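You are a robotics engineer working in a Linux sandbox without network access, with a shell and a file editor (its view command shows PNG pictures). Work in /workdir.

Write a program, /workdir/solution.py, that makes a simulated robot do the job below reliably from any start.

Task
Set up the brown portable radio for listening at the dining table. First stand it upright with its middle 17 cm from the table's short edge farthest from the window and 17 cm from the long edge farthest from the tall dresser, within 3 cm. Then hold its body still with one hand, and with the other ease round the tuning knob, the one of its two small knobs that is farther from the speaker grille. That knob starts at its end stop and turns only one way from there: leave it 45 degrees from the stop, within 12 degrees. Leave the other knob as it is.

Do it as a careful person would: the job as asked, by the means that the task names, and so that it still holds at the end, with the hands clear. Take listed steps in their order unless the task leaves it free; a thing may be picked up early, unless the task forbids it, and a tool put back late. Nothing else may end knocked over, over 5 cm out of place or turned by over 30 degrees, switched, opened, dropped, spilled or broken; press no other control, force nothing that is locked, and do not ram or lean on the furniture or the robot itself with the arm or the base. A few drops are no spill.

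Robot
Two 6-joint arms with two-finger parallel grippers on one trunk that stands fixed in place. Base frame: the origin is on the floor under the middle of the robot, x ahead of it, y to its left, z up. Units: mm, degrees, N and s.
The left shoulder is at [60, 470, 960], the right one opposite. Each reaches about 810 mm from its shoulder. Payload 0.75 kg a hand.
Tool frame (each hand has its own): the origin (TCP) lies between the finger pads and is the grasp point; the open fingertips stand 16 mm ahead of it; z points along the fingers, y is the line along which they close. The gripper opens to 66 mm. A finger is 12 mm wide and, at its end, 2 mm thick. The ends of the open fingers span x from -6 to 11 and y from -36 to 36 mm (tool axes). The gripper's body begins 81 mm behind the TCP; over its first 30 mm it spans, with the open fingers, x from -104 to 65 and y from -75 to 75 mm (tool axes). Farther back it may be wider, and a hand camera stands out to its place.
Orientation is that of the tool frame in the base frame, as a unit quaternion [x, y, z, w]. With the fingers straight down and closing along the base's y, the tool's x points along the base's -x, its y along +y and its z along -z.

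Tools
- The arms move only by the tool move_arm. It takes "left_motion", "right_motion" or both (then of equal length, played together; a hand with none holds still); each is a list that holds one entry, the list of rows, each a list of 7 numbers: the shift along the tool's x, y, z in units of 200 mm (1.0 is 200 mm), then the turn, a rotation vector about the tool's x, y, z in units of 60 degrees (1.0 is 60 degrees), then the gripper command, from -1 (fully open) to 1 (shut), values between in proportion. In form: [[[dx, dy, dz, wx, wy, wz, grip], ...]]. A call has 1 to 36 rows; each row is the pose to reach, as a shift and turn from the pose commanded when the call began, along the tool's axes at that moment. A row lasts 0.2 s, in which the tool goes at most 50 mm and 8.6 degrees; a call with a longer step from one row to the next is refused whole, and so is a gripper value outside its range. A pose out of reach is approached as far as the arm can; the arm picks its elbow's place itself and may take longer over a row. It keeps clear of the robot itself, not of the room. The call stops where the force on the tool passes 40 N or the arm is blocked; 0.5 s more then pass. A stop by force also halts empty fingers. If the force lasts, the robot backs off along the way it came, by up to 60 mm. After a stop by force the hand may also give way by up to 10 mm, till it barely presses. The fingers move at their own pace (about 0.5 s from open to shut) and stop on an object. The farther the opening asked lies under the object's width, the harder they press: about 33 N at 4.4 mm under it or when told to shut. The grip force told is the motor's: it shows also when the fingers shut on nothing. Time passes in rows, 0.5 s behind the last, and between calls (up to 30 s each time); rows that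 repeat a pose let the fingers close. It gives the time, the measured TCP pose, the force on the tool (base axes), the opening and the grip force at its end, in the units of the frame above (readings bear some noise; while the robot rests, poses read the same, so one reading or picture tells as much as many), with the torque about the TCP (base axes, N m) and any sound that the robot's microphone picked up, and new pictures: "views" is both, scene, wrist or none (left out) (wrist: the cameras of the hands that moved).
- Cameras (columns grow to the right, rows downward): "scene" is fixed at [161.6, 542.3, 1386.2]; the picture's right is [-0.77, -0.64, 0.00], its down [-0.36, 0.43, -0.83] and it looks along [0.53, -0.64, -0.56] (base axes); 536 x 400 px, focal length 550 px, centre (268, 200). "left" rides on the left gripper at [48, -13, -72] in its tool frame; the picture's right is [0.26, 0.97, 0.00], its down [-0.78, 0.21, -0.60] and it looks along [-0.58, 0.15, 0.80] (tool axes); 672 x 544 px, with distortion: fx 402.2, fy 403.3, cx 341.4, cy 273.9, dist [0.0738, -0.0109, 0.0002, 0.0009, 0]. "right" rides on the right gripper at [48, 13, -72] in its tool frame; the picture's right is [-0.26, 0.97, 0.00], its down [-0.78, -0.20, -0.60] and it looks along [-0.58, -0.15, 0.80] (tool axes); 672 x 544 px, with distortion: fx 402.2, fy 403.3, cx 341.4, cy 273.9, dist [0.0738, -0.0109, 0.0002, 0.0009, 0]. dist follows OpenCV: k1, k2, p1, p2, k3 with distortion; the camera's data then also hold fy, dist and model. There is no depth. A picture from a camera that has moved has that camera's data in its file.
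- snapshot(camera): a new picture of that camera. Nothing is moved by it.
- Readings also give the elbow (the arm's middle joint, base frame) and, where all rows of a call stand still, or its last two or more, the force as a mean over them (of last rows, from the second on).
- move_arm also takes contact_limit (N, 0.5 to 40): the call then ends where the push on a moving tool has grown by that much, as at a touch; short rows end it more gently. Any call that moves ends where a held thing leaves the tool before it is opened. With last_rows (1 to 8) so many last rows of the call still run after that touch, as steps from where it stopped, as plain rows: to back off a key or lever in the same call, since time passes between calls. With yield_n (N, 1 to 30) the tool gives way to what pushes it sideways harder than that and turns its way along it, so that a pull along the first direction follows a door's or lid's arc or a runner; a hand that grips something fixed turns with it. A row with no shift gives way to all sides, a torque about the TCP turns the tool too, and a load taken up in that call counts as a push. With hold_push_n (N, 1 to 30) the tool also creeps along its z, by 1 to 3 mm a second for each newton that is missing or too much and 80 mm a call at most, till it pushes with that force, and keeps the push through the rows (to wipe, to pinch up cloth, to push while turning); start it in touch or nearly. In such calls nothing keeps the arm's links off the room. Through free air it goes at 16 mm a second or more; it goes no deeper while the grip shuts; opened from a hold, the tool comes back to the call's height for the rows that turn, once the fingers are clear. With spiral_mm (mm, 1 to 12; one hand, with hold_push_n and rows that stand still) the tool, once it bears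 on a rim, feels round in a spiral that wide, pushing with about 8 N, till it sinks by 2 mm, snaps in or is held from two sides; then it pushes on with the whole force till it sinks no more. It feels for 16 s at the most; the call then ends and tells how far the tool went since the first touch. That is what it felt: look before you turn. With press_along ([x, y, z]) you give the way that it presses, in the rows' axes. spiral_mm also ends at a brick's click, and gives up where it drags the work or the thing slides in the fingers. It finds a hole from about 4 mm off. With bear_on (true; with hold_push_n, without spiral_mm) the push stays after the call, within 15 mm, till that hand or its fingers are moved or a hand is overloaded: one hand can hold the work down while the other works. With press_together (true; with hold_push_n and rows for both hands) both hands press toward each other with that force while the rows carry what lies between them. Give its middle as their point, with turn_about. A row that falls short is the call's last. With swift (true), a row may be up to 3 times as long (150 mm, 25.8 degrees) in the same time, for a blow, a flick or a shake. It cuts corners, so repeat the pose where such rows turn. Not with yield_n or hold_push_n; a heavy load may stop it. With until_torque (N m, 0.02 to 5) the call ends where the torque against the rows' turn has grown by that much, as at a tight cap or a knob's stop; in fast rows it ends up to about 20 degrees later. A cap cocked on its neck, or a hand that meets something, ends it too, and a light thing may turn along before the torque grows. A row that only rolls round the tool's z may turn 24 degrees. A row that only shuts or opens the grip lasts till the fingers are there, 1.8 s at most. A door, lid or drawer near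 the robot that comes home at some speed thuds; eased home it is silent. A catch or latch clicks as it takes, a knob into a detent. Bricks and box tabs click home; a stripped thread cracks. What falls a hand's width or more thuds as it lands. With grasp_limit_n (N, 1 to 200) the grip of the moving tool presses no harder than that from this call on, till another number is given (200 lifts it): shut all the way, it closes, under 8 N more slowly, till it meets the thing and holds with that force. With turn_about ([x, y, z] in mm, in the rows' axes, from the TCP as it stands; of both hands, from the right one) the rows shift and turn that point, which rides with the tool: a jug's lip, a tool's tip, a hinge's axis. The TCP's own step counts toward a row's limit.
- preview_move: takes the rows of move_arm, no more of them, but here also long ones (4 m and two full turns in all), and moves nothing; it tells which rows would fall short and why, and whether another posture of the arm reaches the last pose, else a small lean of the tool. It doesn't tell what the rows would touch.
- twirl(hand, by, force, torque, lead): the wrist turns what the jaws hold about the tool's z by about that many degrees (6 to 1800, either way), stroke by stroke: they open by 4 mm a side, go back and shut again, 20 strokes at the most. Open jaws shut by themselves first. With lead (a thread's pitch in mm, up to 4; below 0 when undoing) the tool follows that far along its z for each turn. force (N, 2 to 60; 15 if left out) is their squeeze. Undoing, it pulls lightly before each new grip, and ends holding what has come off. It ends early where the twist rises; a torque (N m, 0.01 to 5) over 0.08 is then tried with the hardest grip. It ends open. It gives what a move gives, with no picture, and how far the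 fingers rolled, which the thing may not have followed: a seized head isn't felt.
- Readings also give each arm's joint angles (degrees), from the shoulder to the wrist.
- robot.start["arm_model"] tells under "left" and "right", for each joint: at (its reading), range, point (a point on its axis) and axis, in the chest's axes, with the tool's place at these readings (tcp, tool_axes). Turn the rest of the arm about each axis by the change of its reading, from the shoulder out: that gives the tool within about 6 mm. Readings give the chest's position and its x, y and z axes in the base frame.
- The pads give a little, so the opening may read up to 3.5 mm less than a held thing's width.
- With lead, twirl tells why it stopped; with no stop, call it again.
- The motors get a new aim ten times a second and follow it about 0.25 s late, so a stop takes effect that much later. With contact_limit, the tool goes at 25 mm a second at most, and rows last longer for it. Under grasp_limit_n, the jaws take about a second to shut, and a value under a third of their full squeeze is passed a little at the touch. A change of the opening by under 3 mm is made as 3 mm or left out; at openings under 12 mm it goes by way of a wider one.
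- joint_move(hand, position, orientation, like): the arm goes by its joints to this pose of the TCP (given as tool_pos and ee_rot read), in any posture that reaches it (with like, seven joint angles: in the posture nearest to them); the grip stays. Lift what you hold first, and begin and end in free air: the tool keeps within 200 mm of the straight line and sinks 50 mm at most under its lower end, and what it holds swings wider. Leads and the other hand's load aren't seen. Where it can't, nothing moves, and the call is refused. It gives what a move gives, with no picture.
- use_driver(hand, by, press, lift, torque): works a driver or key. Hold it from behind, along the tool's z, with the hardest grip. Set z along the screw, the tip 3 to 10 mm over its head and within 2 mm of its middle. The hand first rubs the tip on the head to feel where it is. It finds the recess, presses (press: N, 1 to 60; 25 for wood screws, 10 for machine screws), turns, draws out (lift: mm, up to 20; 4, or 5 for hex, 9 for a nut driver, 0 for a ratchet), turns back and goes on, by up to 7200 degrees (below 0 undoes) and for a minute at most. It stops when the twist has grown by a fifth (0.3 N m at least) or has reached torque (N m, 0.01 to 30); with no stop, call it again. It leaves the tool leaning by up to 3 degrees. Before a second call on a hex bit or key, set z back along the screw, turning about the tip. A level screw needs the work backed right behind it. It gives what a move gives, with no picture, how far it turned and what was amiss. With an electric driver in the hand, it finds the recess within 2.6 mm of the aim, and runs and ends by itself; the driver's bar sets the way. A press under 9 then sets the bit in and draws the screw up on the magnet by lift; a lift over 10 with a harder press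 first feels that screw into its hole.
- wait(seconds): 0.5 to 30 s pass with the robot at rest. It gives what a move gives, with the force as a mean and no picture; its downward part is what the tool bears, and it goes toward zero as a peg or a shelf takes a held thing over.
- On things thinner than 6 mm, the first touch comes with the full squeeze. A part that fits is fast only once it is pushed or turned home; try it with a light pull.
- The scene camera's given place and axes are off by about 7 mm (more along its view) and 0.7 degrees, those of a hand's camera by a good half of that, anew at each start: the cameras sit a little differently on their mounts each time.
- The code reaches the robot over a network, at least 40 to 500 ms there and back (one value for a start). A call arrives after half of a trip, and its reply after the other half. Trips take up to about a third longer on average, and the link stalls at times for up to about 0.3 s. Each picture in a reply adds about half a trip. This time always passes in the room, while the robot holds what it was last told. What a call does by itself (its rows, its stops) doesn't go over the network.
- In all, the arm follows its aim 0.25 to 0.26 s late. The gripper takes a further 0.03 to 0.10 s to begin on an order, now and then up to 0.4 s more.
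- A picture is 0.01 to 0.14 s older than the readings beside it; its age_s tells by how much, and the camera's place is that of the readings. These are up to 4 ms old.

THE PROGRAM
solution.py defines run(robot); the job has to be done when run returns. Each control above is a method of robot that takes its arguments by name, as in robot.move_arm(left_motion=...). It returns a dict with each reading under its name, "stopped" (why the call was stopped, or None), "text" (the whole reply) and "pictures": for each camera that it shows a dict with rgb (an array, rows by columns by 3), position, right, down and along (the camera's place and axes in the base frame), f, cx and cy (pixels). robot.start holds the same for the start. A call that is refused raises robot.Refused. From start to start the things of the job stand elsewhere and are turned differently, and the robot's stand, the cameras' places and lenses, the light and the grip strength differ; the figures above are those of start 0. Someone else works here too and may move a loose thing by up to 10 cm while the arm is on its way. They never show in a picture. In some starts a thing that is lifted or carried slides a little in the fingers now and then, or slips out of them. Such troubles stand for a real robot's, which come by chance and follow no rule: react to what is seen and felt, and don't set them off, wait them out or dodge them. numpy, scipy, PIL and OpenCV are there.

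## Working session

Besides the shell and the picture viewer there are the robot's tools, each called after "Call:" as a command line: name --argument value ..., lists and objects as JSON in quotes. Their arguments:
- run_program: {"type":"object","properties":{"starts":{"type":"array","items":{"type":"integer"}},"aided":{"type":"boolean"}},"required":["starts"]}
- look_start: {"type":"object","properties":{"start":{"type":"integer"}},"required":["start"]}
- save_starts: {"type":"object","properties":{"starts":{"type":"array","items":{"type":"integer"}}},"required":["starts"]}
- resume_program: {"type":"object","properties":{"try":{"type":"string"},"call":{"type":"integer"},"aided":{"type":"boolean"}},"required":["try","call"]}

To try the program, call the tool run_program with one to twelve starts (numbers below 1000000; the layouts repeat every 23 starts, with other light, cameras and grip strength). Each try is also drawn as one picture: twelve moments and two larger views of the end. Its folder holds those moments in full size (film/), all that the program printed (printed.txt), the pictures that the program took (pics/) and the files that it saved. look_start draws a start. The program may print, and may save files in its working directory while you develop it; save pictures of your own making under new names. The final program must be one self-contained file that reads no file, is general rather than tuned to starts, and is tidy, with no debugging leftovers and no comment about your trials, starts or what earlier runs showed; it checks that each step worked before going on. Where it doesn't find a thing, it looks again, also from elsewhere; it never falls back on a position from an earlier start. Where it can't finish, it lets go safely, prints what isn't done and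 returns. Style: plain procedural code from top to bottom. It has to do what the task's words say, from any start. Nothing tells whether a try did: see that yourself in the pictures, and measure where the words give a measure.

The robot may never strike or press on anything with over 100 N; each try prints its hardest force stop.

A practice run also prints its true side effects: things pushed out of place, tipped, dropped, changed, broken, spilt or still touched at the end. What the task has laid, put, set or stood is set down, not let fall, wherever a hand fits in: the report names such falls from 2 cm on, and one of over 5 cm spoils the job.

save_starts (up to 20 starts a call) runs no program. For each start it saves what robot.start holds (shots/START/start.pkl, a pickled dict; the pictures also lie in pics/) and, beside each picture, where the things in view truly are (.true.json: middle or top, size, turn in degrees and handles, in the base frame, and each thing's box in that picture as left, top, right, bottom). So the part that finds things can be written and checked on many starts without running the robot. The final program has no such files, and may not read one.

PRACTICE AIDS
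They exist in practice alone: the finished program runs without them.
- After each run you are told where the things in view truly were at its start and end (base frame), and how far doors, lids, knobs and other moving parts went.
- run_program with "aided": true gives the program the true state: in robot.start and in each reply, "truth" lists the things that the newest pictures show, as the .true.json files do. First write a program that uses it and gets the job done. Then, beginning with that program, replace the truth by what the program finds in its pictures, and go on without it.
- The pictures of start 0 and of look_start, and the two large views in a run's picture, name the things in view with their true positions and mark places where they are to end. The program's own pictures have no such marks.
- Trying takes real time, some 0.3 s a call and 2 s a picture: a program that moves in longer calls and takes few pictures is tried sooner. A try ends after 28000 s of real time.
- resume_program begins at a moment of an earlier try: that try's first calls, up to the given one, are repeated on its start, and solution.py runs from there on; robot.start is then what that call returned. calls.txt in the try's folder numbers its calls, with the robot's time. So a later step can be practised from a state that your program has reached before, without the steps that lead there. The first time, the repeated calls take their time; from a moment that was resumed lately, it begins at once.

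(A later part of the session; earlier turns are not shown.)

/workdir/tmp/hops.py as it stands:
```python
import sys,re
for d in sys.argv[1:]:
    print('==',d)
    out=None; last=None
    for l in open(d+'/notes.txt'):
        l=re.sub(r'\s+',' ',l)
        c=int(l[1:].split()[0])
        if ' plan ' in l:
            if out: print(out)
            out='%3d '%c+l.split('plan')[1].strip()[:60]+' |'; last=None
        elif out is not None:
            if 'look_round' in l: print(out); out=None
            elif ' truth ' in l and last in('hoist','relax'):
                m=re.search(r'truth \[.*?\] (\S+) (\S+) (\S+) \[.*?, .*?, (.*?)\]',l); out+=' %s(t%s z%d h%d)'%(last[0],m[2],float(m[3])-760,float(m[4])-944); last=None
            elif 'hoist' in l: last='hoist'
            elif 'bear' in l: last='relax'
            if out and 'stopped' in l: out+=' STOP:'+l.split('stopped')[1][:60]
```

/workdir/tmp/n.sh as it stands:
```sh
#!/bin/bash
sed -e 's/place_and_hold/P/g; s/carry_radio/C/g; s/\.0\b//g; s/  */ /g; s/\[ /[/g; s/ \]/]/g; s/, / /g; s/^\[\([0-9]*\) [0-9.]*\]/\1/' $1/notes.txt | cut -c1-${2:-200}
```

```bash
cd /workdir && python3 tmp/hops.py runs/015_* | cut -c1-230; tmp/n.sh runs/015_start8 200 | awk '$1>=58 && $1<=92' | grep -v 'look_round\|search' | cut -c1-160
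```

```text
== runs/015_start11
  7 80.30 left [60 20] [501.6 52.9] 37.50 | h(t2 z24 h26) h(t2 z24 h26) h(t2 z21 h24) h(t2 z18 h22) h(t3 z15 h20) r(t1 z0 h1)
== runs/015_start13
  7 46.07 left [25 35] [462.9 -57.5] 15.00 | h(t0 z19 h20) h(t1 z20 h21) h(t1 z18 h19) h(t0 z13 h14) h(t0 z17 h18) r(t0 z0 h0)
== runs/015_start14
  7 18.22 left [ 0 20] [462.5 71.6] 15.00 | h(t1 z18 h20) h(t1 z18 h20) h(t1 z18 h21) h(t4 z13 h22) h(t4 z11 h19) h(t3 z12 h19) r(t4 z-1 h2)
== runs/015_start16
  7 34.36 left [45 5] [491.7 113.8] 32.50 | h(t1 z22 h24) h(t0 z18 h19) h(t0 z18 h19) STOP: in row 6 (left hand): the held thing left the tool; the com h(t0 z0 h0)
 35 40.40 left [45 10] [495.3 112.7] 32.50 | h(t3 z15 h22) h(t2 z14 h19) h(t2 z14 h18) h(t2 z15 h19) r(t1 z0 h1)
== runs/015_start19
  7 41.79 right [50 15] [464. 77.8] 25.00 | h(t1 z19 h21) h(t1 z21 h23) h(t4 z18 h27) h(t4 z19 h27) r(t2 z-1 h3)
== runs/015_start2
  7 99.49 right [45 35] [461.6 79.4] 40.00 | h(t3 z15 h21) h(t3 z16 h23) h(t4 z16 h25) h(t3 z11 h18) h(t4 z10 h18) h(t4 z10 h18) h(t4 z12 h20) h(t4 z15 h24) r(t2 z0 h1)
== runs/015_start3
  7 25.68 left [ 0 35] [494.6 117.2] 30.00 | h(t4 z18 h22) h(t5 z18 h22) h(t5 z18 h21) h(t5 z13 h18) r(t5 z-1 h2)
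== runs/015_start5
  7 39.45 right [50 10] [452.4 75.7] 27.50 | h(t5 z6 h17) h(t6 z3 h16) h(t5 z1 h13) h(t6 z-2 h11) h(t5 z-1 h9) r(t6 z-2 h11)
 41 20.86 left [20 5] [450.6 79.7] 17.50 | h(t1 z19 h22) h(t1 z16 h18) r(t0 z0 h0)
== runs/015_start6
  7 84.87 right [50 35] [518.6 56.7] 20.00 | h(t0 z18 h18) h(t1 z18 h20) h(t1 z17 h19) h(t1 z17 h19) r(t3 z-1 h2)
 44 19.21 left [ 0 35] [460. 1.9] 20.00 | h(t1 z18 h20) h(t1 z18 h20) h(t1 z19 h21) h(t2 z19 h22) r(t1 z0 h1)
== runs/015_start7
  7 41.14 left [45 15] [458.3 76.2] 37.50 | h(t1 z20 h22) h(t1 z19 h21) h(t1 z14 h15) h(t1 z13 h15) h(t1 z17 h18) r(t0 z0 h0)
== runs/015_start8
  7 18.22 left [ 0 30] [491. 104.6] 20.00 | h(t3 z14 h20) h(t3 z9 h16) h(t4 z8 h17) h(t3 z10 h18) h(t4 z9 h17) h(t4 z10 h19) r(t2 z0 h1)
== runs/015_start9
  7 34.17 right [50 5] [530.8 9.5] 25.00 | r(t2 z6 h11)
 31 33.09 right [50 5] [530.9 9.5] 22.50 | h(t1 z19 h21) h(t1 z20 h23) h(t2 z16 h19) r(t1 z0 h0)
58 reach l n=2 [485. 153. 949.] err [1.5 -1.1 4.6] 0.9 tau [0.1 4.3 -0.] F15 lead [0.2 1.8 -0.] gap 34 q [34 24 79 10 61 -46] 
59 truth [491 113 856] 19.00 0 760.00 [491 113 944] [0 0]
59 watch right sure 120 0.94 0.89 seen off [0.2 0.2 -0.5] [-0.1 0.1 0.1]
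60 set_opening<hold_radio l n=1 [485. 153. 949.] err [0. 0. 0.] 0 tau [0.4 3.7 0.4] F15 lead [0.1 1.8 0.1] gap 17 q [34 24 79 10 61 -45] 
61 hold_radio l n=5 [483. 150. 932.] err [-2. -0.1 0.5] 0.3 tau [-0.6 -2.6 2.1] F7 lead [0.1 -0.8 -0.1] gap 17 q [35 26 80 10 60 -46] 
62 bear<hold_radio l n=2 [483. 149. 929.] err [-0.3 -0.3 -3.4] 0.6 tau [0. -7.8 1.7] F20 lead [0.2 -1.9 0.2] gap 16 q [35 26 80 10 60 -46] 
63 set_opening<hold_radio l n=1 [486. 150. 929.] err [0. 0. 0.] 0 tau [-0.1 -6.2 2.1] F14 lead [-0. -1.6 0.6] gap 7 q [35 26 79 10 60 -46] 
64 truth [491 113 856] 19.00 0 760.00 [491 113 944] [0 0]
64 hold [0.9 0.6 -3.] True
64 like [70.7 22.2 0. 89. 110.3 -47.5 -110.3]
65 swing_to<come_before_knob r n=1 [348. -43. 1036.] err [-2. -1. -8.] 0.8 tau [0.4 -1.3 -2.6] F16 lead [-0. 0.1 -1.1] gap 66 q [71 11 101 110 -47 -89] 
66 come_before_knob r n=6 [351. -44. 923.] err [0.7 -2.6 -0.9] 1.1 tau [-0.7 -2.1 2.2] F8 lead [-0. 0. -0.1] gap 66 q [71 23 109 92 -44 -62] 
67 truth [491 113 856] 19.00 0 760.00 [491 113 944] [0 -0]
67 sight right sure 59 0.98 0.97 seen off [-10.2 13.7 9.7] [2.7 -0.6 2.] [8.7 3.4]
68 reach r n=9 [412. -18. 822.] err [0.4 1.3 -1.9] 0.4 tau [-0.7 -2. -2.1] F15 lead [0. 0.4 -0.8] gap 66 q [64 41 100 70 -39 -41] 
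69 truth [491 113 856] 19.00 0 760.00 [491 113 944] [0 0]
69 sight right sure 66 0.90 0.90 seen off [-1.5 -3.4 -3.] [-0.5 -0.7 -0.2] [5.1 0.9]
69 pointer 1.28 [0. -0.4]
69 turned 0.00
70 reach r n=12 [426. -8. 822.] err [-3.1 2.6 -0.9] 0.5 tau [0.9 -2. -2.4] F18 lead [0.1 0.5 -0.5] gap 39 q [66 47 89 84 -48 -74] 
71 reach r n=2 [431. -13. 821.] err [2. -2.8 -2.2] 0.4 tau [0.2 -1.2 1.8] F7 lead [-0.1 0.6 0.2] gap 39 q [66 47 90 84 -48 -74] 
72 reach r n=2 [429. -13. 821.] err [-0.1 -2.3 -1.6] 0.5 tau [0.2 -1.2 0.1] F4 lead [-0. 0.7 -0.1] gap 39 q [66 47 90 84 -48 -74] 
73 reach r n=2 [430. -11. 822.] err [0.3 -1.1 -1.3] 0.2 tau [0. -1. -0.9] F7 lead [0. 0.8 -0.6] gap 39 q [66 47 90 84 -48 -73] 
74 truth [491 113 856] 19.00 0 760.00 [491 113 944] [0 0]
74 sight right sure 51 0.98 0.94 seen off [-0.1 2. 2.4] [0.4 -0.1 0.4] [2.2 0.5]
75 reach r n=2 [444. -5. 824.] err [0.3 0.6 0.8] 0.3 tau [-0.3 -2.4 -1.5] F15 lead [-0.2 0.6 -0.5] gap 39 q [64 48 86 84 -47 -76] 
76 truth [491 113 856] 19.00 0 760.00 [491 113 944] [0 0]
76 sight right sure 50 0.96 0.96 seen off [-0.2 -0.6 0.6] [-0.2 -0.4 -0.5] [0.9 0.7]
77 reach r n=6 [471. 5. 822.] err [-1. 0.3 -0.6] 0.4 tau [-0.6 -2. -2.] F18 lead [-0.2 0.4 -0.8] gap 39 q [62 52 80 86 -45 -80] 
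78 truth [491 113 856] 19.00 0 760.00 [491 113 944] [0 0]
79 set_opening<twist_knob r n=1 [471. 6. 823.] err [0. 0. 0.] 0 tau [-1.2 -2.1 -1.9] F18 lead [-0.2 0.5 -0.6] gap 27 q [62 52 79 86 -45 -81] 
80 twist_knob<tune r n=23 [475. -4. 820.] err [1.3 -3.9 -4.2] 0.9 tau [-0.7 4.1 1.] F18 lead [0.1 3.1 -0.1] gap 27 q [55 45 94 45 -30 -4] 
81 truth [491 113 856] 19.00 0 760.00 [491 113 944] [46.6 0]
82 truth [491 113 856] 19.00 0 760.00 [491 113 944] [46.6 0]
83 set_opening<twist_knob r n=1 [475. -4. 820.] err [0. 0. 0.] 0 tau [-0. -0.1 -0.9] F5 lead [0.1 3. -0.1] gap 39 q [55 45 94 45 -30 -4] 
84 twist_knob r n=6 [442. -10. 838.] err [0.1 5.7 18.3] 1.8 tau [0.9 3.7 1.9] F19 lead [0.1 2.7 0.4] gap 39 q [58 40 102 44 -34 -1] 
85 reach r n=10 [411. -20. 824.] err [-0.3 -0.3 0.5] 0.5 tau [0.5 -2.1 -1.6] F13 lead [0.2 0.2 -0.8] gap 39 q [65 41 101 68 -41 -38] 
86 truth [491 113 856] 19.00 0 760.00 [491 113 944] [39.5 0]
86 sight right sure 53 0.93 0.93 seen off [1. -1.7 -3.2] [-0. 0.9 -0.2] [1.7 0.9]
86 pointer 1.25 [40. -0.8]
86 turned 40.50
87 leave_knob r n=7 [350. -42. 888.] err [0.2 -0.1 4.1] 0.8 tau [0.8 3.1 1.6] F16 lead [0.2 2. -0.4] gap 39 q [71 27 113 79 -44 -45] 
88 leave_knob r n=8 [349. -41. 1044.] err [-1.5 0.2 0.] 0.3 tau [0.3 2.9 -2.5] F9 lead [-0.1 2. -1.1] gap 39 q [72 9 103 108 -46 -85] 
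88 like [71.1 -14.1 0. 87.5 -2.8 92. 2.8]
89 swing_to<leave_knob r n=1 [161. -217. 1141.] err [0.9 2.7 -9.3] 1.4 tau [0.3 2.1 -2.3] F8 lead [0.1 0.9 -0.9] gap 39 q [71 -24 100 -3 92 16] 
90 bear<let_go l n=2 [486. 150. 929.] err [-0.1 0. 0.1] 0.1 tau [-0.2 -3.2 2.1] F7 lead [-0. -0.1 0.] gap 7 q [35 26 79 10 60 -46] 
91 bear<let_go l n=2 [485. 151. 929.] err [-1.4 0.6 0.1] 0.4 tau [0.2 3.2 -4.4] F18 lead [0.1 1.2 -0.5] gap 7 q [35 26 79 10 60 -46] 
92 bear<let_go l n=2 [485. 151. 929.] err [0.4 0. -0.2] 0 tau [-0.1 -2.9 1.9] F6 lead [-0. -0.1 0.6] gap 7 q [35 26 79 10 60 -46] 
```

```bash
cd /workdir && tmp/n.sh runs/015_start19 200 | awk '$1>=58 && $1<=86' | grep -v 'look_round\|search' | cut -c1-160
```

```text
58 truth [468 80 856] 27.00 1 760.00 [469 80 944] [0 0]
58 hold [-1. -1.6 -5.4] True
58 like [67.4 11.5 0. 103.1 98.1 -39.9 -98.1]
59 swing_to<come_before_knob r n=1 [353. -83. 1044.] err [-1.5 2.1 0.4] 0.7 tau [0.5 -1.6 1.6] F6 lead [-0.1 -0. -0.] gap 66 q [68 0 114 98 -39 -82] 
60 come_before_knob r n=6 [354. -86. 923.] err [-0.3 -1.2 -0.6] 0.6 tau [0.1 -1.7 1.7] F6 lead [-0.1 -0.2 0.] gap 66 q [67 14 123 72 -42 -48] 
61 truth [467 80 856] 27.00 1 760.00 [468 80 944] [0 0]
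61 sight right UNSURE 37 1.00 0.83 seen off [-26.7 44.5 -0.6] [1.8 0.5 6.3] [25.9 6.6]
62 come_before_knob r n=2 [356. -85. 883.] err [1.5 -0.3 -0.8] 0.5 tau [-0.2 -1.8 1.9] F7 lead [0.3 -0.1 0.] gap 66 q [67 20 124 64 -44 -38] 
63 truth [467 80 856] 27.00 1 760.00 [468 80 944] [0 0]
63 sight right sure 47 0.87 0.90 seen off [-29.2 46.6 -2.1] [1.9 0.6 7.] [28.1 7.3]
64 reach r n=7 [409. -56. 823.] err [-2.8 -0.5 -0.2] 0.9 tau [-0.6 -2.1 -1.9] F14 lead [-0.4 0. -1.1] gap 66 q [63 36 114 46 -42 -25] 
65 truth [467 80 856] 27.00 1 760.00 [468 80 944] [0 0]
65 sight right sure 65 0.94 0.82 seen off [-3.3 2. -1.3] [0.5 -0.1 -0.1] [4.7 0.5]
65 pointer 1.04 [-1. -0.6]
65 turned 0.00
66 reach r n=11 [428. -42. 821.] err [-0.2 2. -2.3] 0.9 tau [0.4 -2.1 -1.9] F14 lead [0.1 0.2 -0.9] gap 39 q [65 41 105 62 -46 -58] 
67 reach r n=2 [429. -43. 821.] err [0.8 1. -1.7] 0.1 tau [0.2 -1.6 -0.2] F6 lead [0.2 0.5 -0.6] gap 39 q [65 41 104 63 -46 -58] 
68 truth [467 80 856] 27.00 1 760.00 [468 80 944] [0 0]
68 sight right sure 51 0.98 0.86 seen off [-0.7 -0.3 3.2] [-0.3 -1.3 0.4] [1.8 1.4]
69 reach r n=2 [442. -37. 828.] err [0.2 -0.4 5.1] 0.6 tau [-0.5 -2.4 -2.] F16 lead [-0.1 -0.1 -1.1] gap 39 q [64 42 102 62 -47 -59] 
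70 reach r n=2 [442. -37. 822.] err [-0.2 -0.2 -1.1] 0.4 tau [-0.5 -1.5 -2.6] F16 lead [-0.2 0.2 -0.8] gap 39 q [64 42 102 62 -46 -59] 
71 truth [467 80 856] 27.00 1 760.00 [468 80 944] [0 0]
71 sight right sure 43 0.88 0.88 seen off [1. -0.4 -0.1] [0. 0.1 -0.9] [1.1 0.9]
72 reach r n=6 [468. -23. 822.] err [-0.7 0.3 -0.6] 0.3 tau [-1.5 -3.2 -3.5] F26 lead [-0.3 0.2 -0.9] gap 38 q [62 45 95 64 -44 -64] 
73 truth [467 80 856] 27.00 1 760.00 [468 80 944] [0 0.1]
74 set_opening<twist_knob r n=1 [469. -23. 822.] err [0. 0. 0.] 0 tau [-1.2 -2.6 -3.8] F26 lead [-0.3 0.4 -0.5] gap 27 q [62 45 95 64 -44 -64] 
75 twist_knob<tune r n=23 [469. -29. 818.] err [-2.1 -1.5 -3.9] 0.9 tau [0.3 4.7 2.5] F25 lead [-0.2 2.9 0.3] gap 27 q [54 41 105 20 -35 12] 
76 truth [467 79 856] 27.00 0 760.00 [467 79 944] [45.7 0.1]
77 truth [467 79 856] 27.00 0 760.00 [467 79 944] [45.7 0.1]
78 set_opening<twist_knob r n=1 [470. -29. 820.] err [0. 0. 0.] 0 tau [-0.1 3.4 1.9] F18 lead [-0.1 2.7 0.1] gap 39 q [54 41 105 20 -35 12] 
79 twist_knob r n=6 [439. -44. 823.] err [0.7 0.5 2.4] 0.4 tau [0.4 3.7 1.8] F18 lead [0.1 2.5 0.2] gap 39 q [56 38 113 21 -40 12] 
80 reach r n=10 [412. -55. 823.] err [-0.3 0.2 -0.2] 0.4 tau [0.4 3.1 0.8] F13 lead [0. 2.6 0.2] gap 39 q [63 36 114 45 -43 -23] 
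81 truth [467 79 856] 27.00 0 760.00 [467 79 944] [45.8 0.1]
81 sight right sure 49 0.91 0.82 seen off [-2.2 0.6 -3.3] [0.2 0.6 0.4] [3. 0.8]
81 pointer 1.18 [48. -0.8]
81 turned 48.53
82 leave_knob r n=8 [354. -85. 886.] err [0.1 -0.1 2.] 0.5 tau [0.1 3.5 1.4] F16 lead [-0. 2.4 0.2] gap 39 q [70 20 127 55 -44 -29] 
83 leave_knob r n=8 [353. -87. 1044.] err [-1.6 -2. 0.9] 0.3 tau [-0.6 2.8 -2.2] F9 lead [-0.1 1.9 -0.8] gap 39 q [70 -2 118 95 -35 -79] 
83 like [78. -15.1 0. 89.1 -7.4 89.8 7.4]
84 swing_to<leave_knob r n=1 [160. -216. 1139.] err [-0.1 3.6 -11.] 1.7 tau [0.2 2.5 -2.7] F9 lead [0.1 1.2 -1.] gap 39 q [78 -25 101 -7 89 19] 
85 bear<let_go l n=2 [459. 119. 926.] err [-0.1 0. 0.] 0 tau [0.2 -0.4 -3.8] F25 lead [0.1 0.2 -0.1] gap 7 q [40 27 77 8 60 -26] 
86 bear<let_go l n=2 [459. 119. 926.] err [-0.4 -0.1 -0.2] 0.3 tau [-0. -1. 2.1] F10 lead [0. 0.1 0.2] gap 7 q [40 27 78 8 60 -26] 
```

```bash
cd /workdir && cat build.sh && wc -l dev/*.py && cat dev/p0_head.py dev/p1_see.py
```

```text
#!/bin/bash
# build.sh [final]
cd /workdir
if [ "$1" = final ]; then
  for f in dev/p?_*.py; do cat $f; echo; done | grep -v '#DEV' | sed -e 's/"robot"\].Refused as why:/"robot"].Refused:/' | python3 -c "import sys; print(sys.stdin.read().rstrip())" > solution.py
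else
  for f in dev/p?_*.py dev/dev.py; do cat $f; echo; done > solution.py
fi
python3 -m py_compile solution.py && wc -l solution.py
   72 dev/dev.py
   19 dev/e1.py
   39 dev/e2.py
   51 dev/lib0.py
  132 dev/p0_head.py
  254 dev/p1_see.py
   77 dev/p2_table.py
  238 dev/p3_arm.py
  215 dev/p4_place.py
  118 dev/p5_knob.py
   35 dev/p6_run.py
   18 dev/x1.py
 1268 total
"""Stand the radio near the table's corner, hold it, and turn its tuning knob by 45 degrees.

Lengths are in mm and angles in degrees. A pose is a 4 x 4 matrix. The radio's frame has its
origin on the table under its middle, x toward its back, y toward the grille's end and z up.
"""
import cv2
import numpy as np
from scipy.optimize import least_squares
from scipy.spatial.transform import Rotation

# The job.
FROM_EDGES = 170.0
KNOB_TURN = 45.0

# The room: the robot stands at the table's corner that is farthest from window and dresser.
TABLE_Z = 760.0
TABLE_RIM = 22.0  # how much of the top's side shows as wood from beyond the edge

# The radio.
BODY_LOW, BODY_HIGH = np.array([-43.5, -130.0, 8.5]), np.array([43.5, 130.0, 155.7])
BODY_ROUNDING = 21.0
FRONT_X = -43.8
GRILLE = (-44.8, -18.3, 112.9, 27.2, 137.1)  # x, then from and to in y and in z
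DISPLAY = (-43.2, -108.5, -41.9, 98.8, 131.0)
TUNING_KNOB, VOLUME_KNOB = np.array([-57.3, -98.7, 56.0]), np.array([-57.3, -51.7, 56.0])  # faces
KNOB_RADIUS, KNOB_FOOT_RADIUS = 13.1, 12.8
HANDLE_Z, HANDLE_RADIUS, HANDLE_HALF = 183.0, 5.0, 68.0  # its straight part

# The robot.
HANDS = ("left", "right")
SIDE = {"left": 1, "right": -1}
SHOULDER = {hand: np.array([60.0, 470.0 * side, 960.0]) for hand, side in SIDE.items()}
UPPER_ARM, FOREARM, HAND_LENGTH = 306.0, 300.0, 200.0
# The arm's swing, the shoulder's rise and the elbow's bend: N m a degree, and N m each way.
STIFFNESS = np.array([2.3, 2.4, 4.6])
FRICTION = np.array([[0.3, 3.9, 1.5], [-0.3, -2.0, -1.8]])
HOLDING_TORQUE = 7.0  # N m: the shoulder neither sinks under the radio nor trips the force stop
WIDE_OPEN = 66.0
# A finger's outline in tool axes, y counted outward from its pad: back, tip and inner edge.
FINGER = np.array([[14.2, 14.3, -14.0], [8.7, 1.8, 14.0], [8.7, 0.0, 14.0], [-1.1, 0.0, 14.0],
                   [-19.1, 5.1, -34.0]])

# How the work is done.
# The left hand's x, y and z, and how far it is turned inward and raised; the right one mirrors it.
LOOKOUTS = ((160, 220, 1150, 53, 16), (190, 140, 1170, 25, 20), (210, 300, 1170, 65, 10))
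FINAL_YAWS = np.arange(0, 56, 2.5)  # the front toward the right arm, which turns the knob
HANDLE_IN_FINGERS = np.array([3.0, 0.0, -1.0])
HANDLE_OPENING = 34.0
LIFT = 19.0
PRESSING_TORQUES = np.array([0.0, -7.0, 3.0])  # about 8 N down, beyond the friction
HOLD_ASIDE, HOLD_Z = 40.0, 172.0  # the holding hand's place, with its fingertips on the body's top
KNOB_IN_FINGERS = np.array([4.0, 0.0, 9.0])
KNOB_OPENING = 39.0
KNOB_TORQUE = 0.6  # N m: more than this is taken for the stop

X, Y, Z = np.eye(3)
FINGERS_DOWN = np.diag([-1.0, 1.0, -1.0])
NO_ERROR = np.eye(3), np.zeros(3)
GRIP_LEANS = np.array([(forward, sideways) for forward in range(0, 61, 5) for sideways in range(-10, 36, 5)])


class GiveUp(Exception):
    """The job cannot be carried on."""


# ---------------------------------------------------------------- geometry

def unit(v):
    return v / np.linalg.norm(v, axis=-1, keepdims=True)


def turn(axis, degrees):
    vectors = np.multiply.outer(degrees, axis)
    return Rotation.from_rotvec(vectors.reshape(-1, 3), degrees=True).as_matrix().reshape(vectors.shape + (3,))


def pose(axes, place):
    place = np.asarray(place, float)
    result = np.zeros(np.broadcast_shapes(np.shape(axes)[:-2], place.shape[:-1]) + (4, 4))
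    result[..., :3, :3], result[..., :3, 3], result[..., 3, 3] = axes, place, 1.0
    return result


def inverse(frame):
    return np.linalg.inv(frame)


def carry_points(frame, points):
    return points @ np.swapaxes(frame[..., :3, :3], -1, -2) + frame[..., None, :3, 3]


def rotation_vector(axes):
    return Rotation.from_matrix(axes).as_rotvec(degrees=True)


def bearing(v):
    return np.degrees(np.arctan2(v[1], v[0]))


def upright(place, yaw):
    """The pose of a thing that stands on the table, or the poses of many."""
    return pose(turn(Z, yaw), np.insert(np.asarray(place, float)[..., :2], 2, TABLE_Z, -1))


def grid(*ranges):
    return np.stack(np.meshgrid(*ranges, indexing="ij"), -1).reshape(-1, len(ranges))


def segment(start, end, count, margin=0.08):
    """Points along a straight line, and its direction at each."""
    start, end = np.array(start, float), np.array(end, float)
    points = start + np.linspace(margin, 1 - margin, count)[:, None] * (end - start)
    return points, np.tile(unit(end - start), (count, 1))


def shifted(frame, shift):
    return pose(frame[..., :3, :3], frame[..., :3, 3] + shift)


def ahead_of(tool, distance):
    return shifted(tool, distance * tool[:3, 2])


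def between(start, end, share):
    swing = rotation_vector(end[:3, :3] @ start[:3, :3].T)
    return pose(turn(swing, share) @ start[:3, :3], start[:3, 3] + share * (end[:3, 3] - start[:3, 3]))


def apart(one, other):
    """The distance and the angle between two poses."""
    step = inverse(one) @ other
    return np.linalg.norm(step[:3, 3]), np.linalg.norm(rotation_vector(step[:3, :3]))

# ---------------------------------------------------------------- pictures

def make_view(picture):
    """An undistorted picture with its camera's pose and the cues that the searches use."""
    lens = np.array([[picture["f"], 0, picture["cx"] - 0.5],
                     [0, picture.get("fy", picture["f"]), picture["cy"] - 0.5], [0, 0, 1]])
    distortion = np.array(picture.get("dist", np.zeros(5)), float)
    rgb = np.ascontiguousarray(picture["rgb"][..., :3]).astype(np.float32)
    free = cv2.undistort(np.ones(rgb.shape[:2], np.float32), lens, distortion) > 0.99
    free = cv2.erode(free.astype(np.uint8), np.ones((7, 7), np.uint8), borderValue=0)
    rgb = cv2.GaussianBlur(cv2.undistort(rgb, lens, distortion), (0, 0), 0.7)
    brown = (rgb[..., 0] - rgb[..., 2]) / (rgb.sum(2) + 30)
    light = np.log(rgb + 15)
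    axes = Rotation.from_matrix(np.array([picture[k] for k in ("right", "down", "along")]).T)
    return {"lens": lens, "camera": pose(axes.as_matrix(), picture["position"]), "free": free,
            "brown": brown, "light": light, "wood": light[..., 0] + 2 * brown,
            "cues": np.dstack([3 * brown, light])}


def project(view, camera, points):
    """Pixels of points, for one camera pose or many, given in the points' frame."""
    local = (points - camera[..., None, :3, 3]) @ camera[..., :3, :3]
    flat = local[..., :2] / np.maximum(local[..., 2:], 1.0)
    flat[local[..., 2] < 5] = -9.0
    return flat * np.diag(view["lens"])[:2] + view["lens"][:2, 2]


def sample(image, pixels):
    """The picture's values between its pixels; zero outside it."""
    flat = pixels.reshape(-1, pixels.shape[-2], 2).astype(np.float32)
    parts = [cv2.remap(image, flat[i:i + 30000], None, cv2.INTER_LINEAR)
             for i in range(0, len(flat), 30000)]
    return np.concatenate(parts).reshape(pixels.shape[:-1] + image.shape[2:])


def edge_normals(view, camera, points, along, outward):
    pixels = project(view, camera, points)
    tangent = project(view, camera, points + 0.1 * along) - pixels
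    normal = unit(tangent[:, ::-1] * [-1, 1] + 1e-9)
    side = ((project(view, camera, points + 0.1 * outward) - pixels) * normal).sum(1)
    return pixels, normal * np.where(side < 0, -1, 1)[:, None]


def steps_across(image, pixels, normal, reach):
    """How much the picture rises across each point of an outline, at offsets up to reach."""
    offsets = np.arange(-np.ceil(reach) - 1.5, np.ceil(reach) + 1.6, 0.5)
    lines = pixels[:, None] + offsets[:, None] * normal[:, None]
    beside = 1.5 * (normal[:, ::-1] * [-1, 1])[:, None]
    profile = sum(sample(image, lines + k * beside) for k in (-1, 0, 1)) / 3
    return offsets[2:-2], profile[:, 4:] - profile[:, :-4]


def strongest(offsets, steps, reach):
    """Offset and height of the best step on each line; near ones are preferred."""
    best = np.clip(np.argmax(steps * np.exp(-0.5 * (offsets / reach) ** 2), 1), 1, len(offsets) - 2)
    before, peak, after = (steps[np.arange(len(best)), best + k] for k in (-1, 0, 1))
    fine = np.clip(0.5 * (before - after) / np.minimum(before - 2 * peak + after, -1e-6), -1, 1)
    return offsets[best] + 0.5 * fine, peak


def improve_camera(view, camera, expected, spread, points, normal, miss, weight):
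    """One least-squares step that brings an outline onto its edges.

    spread tells how far the camera may be turned (3) and shifted (3) from the expected pose.
    """
    rays = points - camera[:3, 3]
    local = rays @ camera[:3, :3]
    pull = normal * np.diag(view["lens"])[:2] / np.maximum(local[:, 2:], 1.0)
    pull = np.c_[pull, -(pull * local[:, :2]).sum(1) / np.maximum(local[:, 2], 1.0)]
    pull = pull @ camera[:3, :3].T
    slope = -np.c_[np.radians(np.cross(rays, pull)), pull]
    away = np.r_[rotation_vector(camera[:3, :3] @ expected[:3, :3].T), camera[:3, 3] - expected[:3, 3]]
    stiffness = 1 / np.square(spread)
    step = np.linalg.solve(slope.T * weight @ slope + np.diag(stiffness),
                           slope.T @ (weight * miss) - stiffness * away)
    turned = Rotation.from_rotvec(step[:3], degrees=True).as_matrix() @ camera[:3, :3]
    return pose(turned, camera[:3, 3] + step[3:])


# ---------------------------------------------------------------- the fingers in a hand's picture

def finger_corners(side, gap):
    return (FINGER + [0, gap / 2, 0]) * [1, side, 1]


def finger_outline(gap):
    parts = []
    for side in (1, -1):
        corners = finger_corners(side, gap)
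        for a, b, count, out in ((1, 0, 14, (1, side, 0)), (2, 3, 8, (0, -side, 1)),
                                 (3, 4, 16, (-1, -side, 0))):
            parts.append((*segment(corners[a], corners[b], count), np.tile(out, (count, 1))))
    return [np.vstack(part) for part in zip(*parts)]


def fit_mount(view, cues, nominal):
    """Where the camera sits on its hand, from where the grey fingers show in its mean picture."""
    points, along, outward = finger_outline(WIDE_OPEN)
    _, normal = edge_normals(view, nominal, points, along, outward)
    shifts = grid(np.arange(-11, 11.1), np.arange(-11, 11.1), np.arange(-18, 18.1, 2))
    shifts = shifts @ nominal[:3, :3].T
    pixels = project(view, pose(nominal[:3, :3], nominal[:3, 3] + shifts), points)
    brown = cv2.GaussianBlur(cues[..., 0], (0, 0), 1.5)
    contrast = sample(brown, pixels + 4 * normal) - sample(brown, pixels - 4 * normal)
    mount = pose(nominal[:3, :3], nominal[:3, 3] + shifts[np.argmax(np.tanh(contrast / 0.2).sum(1))])
    for reach in (6, 4, 3, 3):
        pixels, normal = edge_normals(view, mount, points, along, outward)
        offsets, steps = steps_across(cues, pixels, normal, reach)
        miss, height = strongest(offsets, np.linalg.norm(steps, axis=2), reach)
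        weight = np.minimum(height / 0.3, 1) / (1 + (3 * miss / reach) ** 2) ** 2 / 4
        mount = improve_camera(view, mount, nominal, [0.25] * 3 + [4] * 3, points, normal, miss, weight)
    return mount, np.mean((height > 0.1) & (np.abs(miss) < 2))


def hide_fingers(view, mount, gap):
    hidden = np.zeros_like(view["free"])
    for side in (1, -1):
        back, tip, corner, heel, inner = project(view, mount, finger_corners(side, gap))
        shape = [tip + 900 * unit(back - tip), tip, corner, heel, heel + 900 * unit(inner - heel)]
        cv2.fillPoly(hidden, [np.array(shape).astype(np.int32)], 1)
    view["free"][cv2.dilate(hidden, np.ones((11, 11), np.uint8)) > 0] = 0


# ---------------------------------------------------------------- finding the radio

def rims(centres, along, radius, eye):
    """The two lines where a round bar ends as seen from eye: points, directions and normals."""
    toward = eye - centres
    toward -= (toward * along).sum(1, keepdims=True) * along
    near = np.minimum(radius / np.linalg.norm(toward, axis=1, keepdims=True), 1)
    across = np.cross(along, unit(toward)) * np.sqrt(1 - near ** 2)
    normal = np.vstack([near * unit(toward) + across, near * unit(toward) - across])
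    return np.tile(centres, (2, 1)) + radius * normal, np.tile(along, (2, 1)), normal


def radio_outline(eye):
    """The radio's edges that show from eye: points, directions, outward sides, and whether
    each parts something grey from the brown front."""
    parts = []

    def add(points, along, outward, on_front, shows):
        outward = np.broadcast_to(outward, points.shape)
        parts.append((points[shows], along[shows], outward[shows], np.full(shows.sum(), on_front)))

    def facing(points):
        return -unit(eye - points)[:, 0]

    for (x, y0, y1, z0, z1), count in ((GRILLE, 14), (DISPLAY, 8)):
        for a, b, out in (((y0, z0), (y1, z0), -Z), ((y0, z1), (y1, z1), Z),
                          ((y0, z0), (y0, z1), -Y), ((y1, z0), (y1, z1), Y)):
            points, along = segment((x, *a), (x, *b), count)
            points[(eye - points) @ out > 0, 0] = FRONT_X
            add(points, along, out, True, facing(points) > 0.15)
    spokes = turn(X, np.arange(0, 360, 18)) @ Y
    for knob in (TUNING_KNOB, VOLUME_KNOB):
        foot = np.array([FRONT_X, *knob[1:]]) + KNOB_FOOT_RADIUS * spokes
        foot_shows = ((eye - foot) * spokes).sum(1, keepdims=True) > 0
        points = np.where(foot_shows, foot, knob + KNOB_RADIUS * spokes)
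        add(points, np.cross(X, spokes), spokes, True, facing(points) > 0.15)
    low, high = BODY_LOW + BODY_ROUNDING, BODY_HIGH - BODY_ROUNDING
    for axis, count in ((0, 5), (1, 18), (2, 10)):
        for signs in ((-1, -1), (-1, 1), (1, -1), (1, 1)):
            signs = np.insert(signs, axis, 0)
            ends = np.where(signs > 0, high, low), np.where(signs < 0, low, high)
            points, along, normal = rims(*segment(*ends, count, 0.03), BODY_ROUNDING, eye)
            add(points, along, normal, False, (normal * signs >= 0).all(1))
    bar = segment((0, -HANDLE_HALF, HANDLE_Z), (0, HANDLE_HALF, HANDLE_Z), 14, 0.02)
    points, along, normal = rims(*bar, HANDLE_RADIUS, eye)
    add(points, along, normal, False, (normal[:, 2] > 0) & (eye[2] > BODY_HIGH[2]))
    return [np.concatenate(part) for part in zip(*parts)]


def follow_outline(view, camera, expected, spread, reaches):
    """Refines a camera pose in the radio's frame; also counts the edges that agree with it."""
    for reach in reaches:
        points, along, outward, on_front = radio_outline(camera[:3, 3])
        pixels, normal = edge_normals(view, camera, points, along, outward)
        shows = sample(view["free"], pixels) > 0
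        offsets, steps = steps_across(view["cues"], pixels, normal, reach)
        steps = np.where(on_front[:, None], 1.5 * steps[..., 0] + 0.2 * steps[..., 1],
                         0.6 * np.linalg.norm(steps, axis=2))
        miss, height = strongest(offsets, steps, reach)
        found = shows & (height > 0.06)
        weight = found * np.minimum(height / 0.2, 1) * np.where(on_front, 1, 0.5)
        weight *= 1 / (1 + (2.5 * miss / reach) ** 2) ** 2 / max(1.5, reach / 3) ** 2
        camera = improve_camera(view, camera, expected, spread, points, normal, miss, weight)
    agrees = found & (np.abs(miss) < 0.6 * reach)
    return {"camera": camera, "front": (agrees & on_front).sum(), "edges": agrees.sum(),
            "front_share": (agrees & on_front).sum() / max((shows & on_front).sum(), 1),
            "share": agrees.sum() / max(shows.sum(), 1)}


def front_likeness(view, cameras):
    """For many camera poses, how well the picture shows grey grille and knobs on a brown front."""
    grey = [grid([-44], np.linspace(-8, 103, 6), np.linspace(38, 127, 5))]
    grey += [knob + 6 * grid([1], [-1, 0, 1], [-1, 0, 1]) for knob in (TUNING_KNOB, VOLUME_KNOB)]
    brown = [grid([-43], [-29], np.linspace(30, 135, 10)), grid([-43], np.linspace(-112, -40, 9), [85]),
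             grid([-43], [-75], [40, 56, 70]), grid([-41], [-120, 122], np.linspace(30, 135, 7)),
             grid([-41], np.linspace(-105, 105, 9), [20, 146])]
    points = np.vstack(grey + brown)
    label = np.where(np.arange(len(points)) < len(np.vstack(grey)), -1.0, 1.0)
    soft = np.clip(cv2.GaussianBlur(view["brown"], (0, 0), 1.5), 0.03, 0.33)
    scores = []
    for batch in np.array_split(cameras, len(cameras) // 4000 + 1):
        pixels = project(view, batch, points)
        shows = sample(view["free"], pixels).astype(np.float32)
        count = shows.sum(1, keepdims=True) + 1e-6
        seen, wanted = (shows * (v - (shows * v).sum(1, keepdims=True) / count)
                        for v in (sample(soft, pixels), label))
        match = (seen * wanted).sum(1) / np.sqrt(((seen ** 2).sum(1) + 0.1) * ((wanted ** 2).sum(1) + 1))
        ahead = unit(batch[:, :3, 3] - [-43, 0, 80])[:, 0] < -0.15
        scores.append(match * (count[:, 0] / len(points)) ** 0.3 * ahead)
    return np.concatenate(scores)


def best_of(view, cameras, tilt_spread, tries):
    """Refines the likeliest of the camera poses; gives the radio's pose as this camera sees it."""
    scores = front_likeness(view, cameras)
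    marks = project(view, cameras, np.array([TUNING_KNOB, [-44, 110, 135], [-44, -18, 28]]))
    best = None
    for _ in range(tries):
        pick = np.argmax(scores)
        size = view["lens"][0, 0] / np.linalg.norm(cameras[pick, :3, 3] - [-43, 0, 80])
        scores[np.linalg.norm(marks - marks[pick], axis=2).max(1) < 12 * size] = -1
        level = view["camera"].copy()
        level[:3, :3] = turn(Z, bearing(cameras[pick, :3, 0]) - bearing(level[:3, 0])) @ level[:3, :3]
        level[:3, 3] = *cameras[pick, :2, 3], view["camera"][2, 3] - TABLE_Z
        fit = follow_outline(view, cameras[pick], level, [tilt_spread] * 2 + [30, 300, 300, 12],
                             np.maximum(size * np.array([12, 12, 9, 6, 4, 3, 2, 1.3, 1.3]), 2.5))
        if best is None or fit["front"] * fit["front_share"] > best["front"] * best["front_share"]:
            best = fit
        if best["front"] >= 70 and best["front_share"] > 0.85:
            break
    best["radio"] = view["camera"] @ inverse(best["camera"])
    best["sure"] = best["front"] >= (45 if size < 2 else 30) and best["front_share"] > 0.65
    return best


def search_radio(view, tilt_spread):
    """Looks for the radio all over the near part of the table."""
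    places = grid(np.arange(280, 800, 10), np.arange(-330, 420, 10), np.arange(-72, 73, 12))
    radios = pose(turn(Z, places[:, 2]), np.c_[places[:, :2], np.full(len(places), TABLE_Z)])
    return best_of(view, inverse(radios) @ view["camera"], tilt_spread, 10)


def refind_radio(view, radio):
    """Looks for the radio about where it was, allowing for the hand's unknown lean."""
    camera = inverse(radio) @ view["camera"]
    changes = grid(np.arange(-9, 9.1), np.arange(-9, 9.1), [-6, -3, 0, 3, 6], [-0.08, 0, 0.08])
    leans = Rotation.from_rotvec(changes[:, :3], degrees=True).as_matrix()
    places = camera[:3, 3] + changes[:, 3:] * (camera[:3, 3] - [-43, -30, 80])
    return best_of(view, pose(camera[:3, :3] @ leans, places), 3.5, 6)
```

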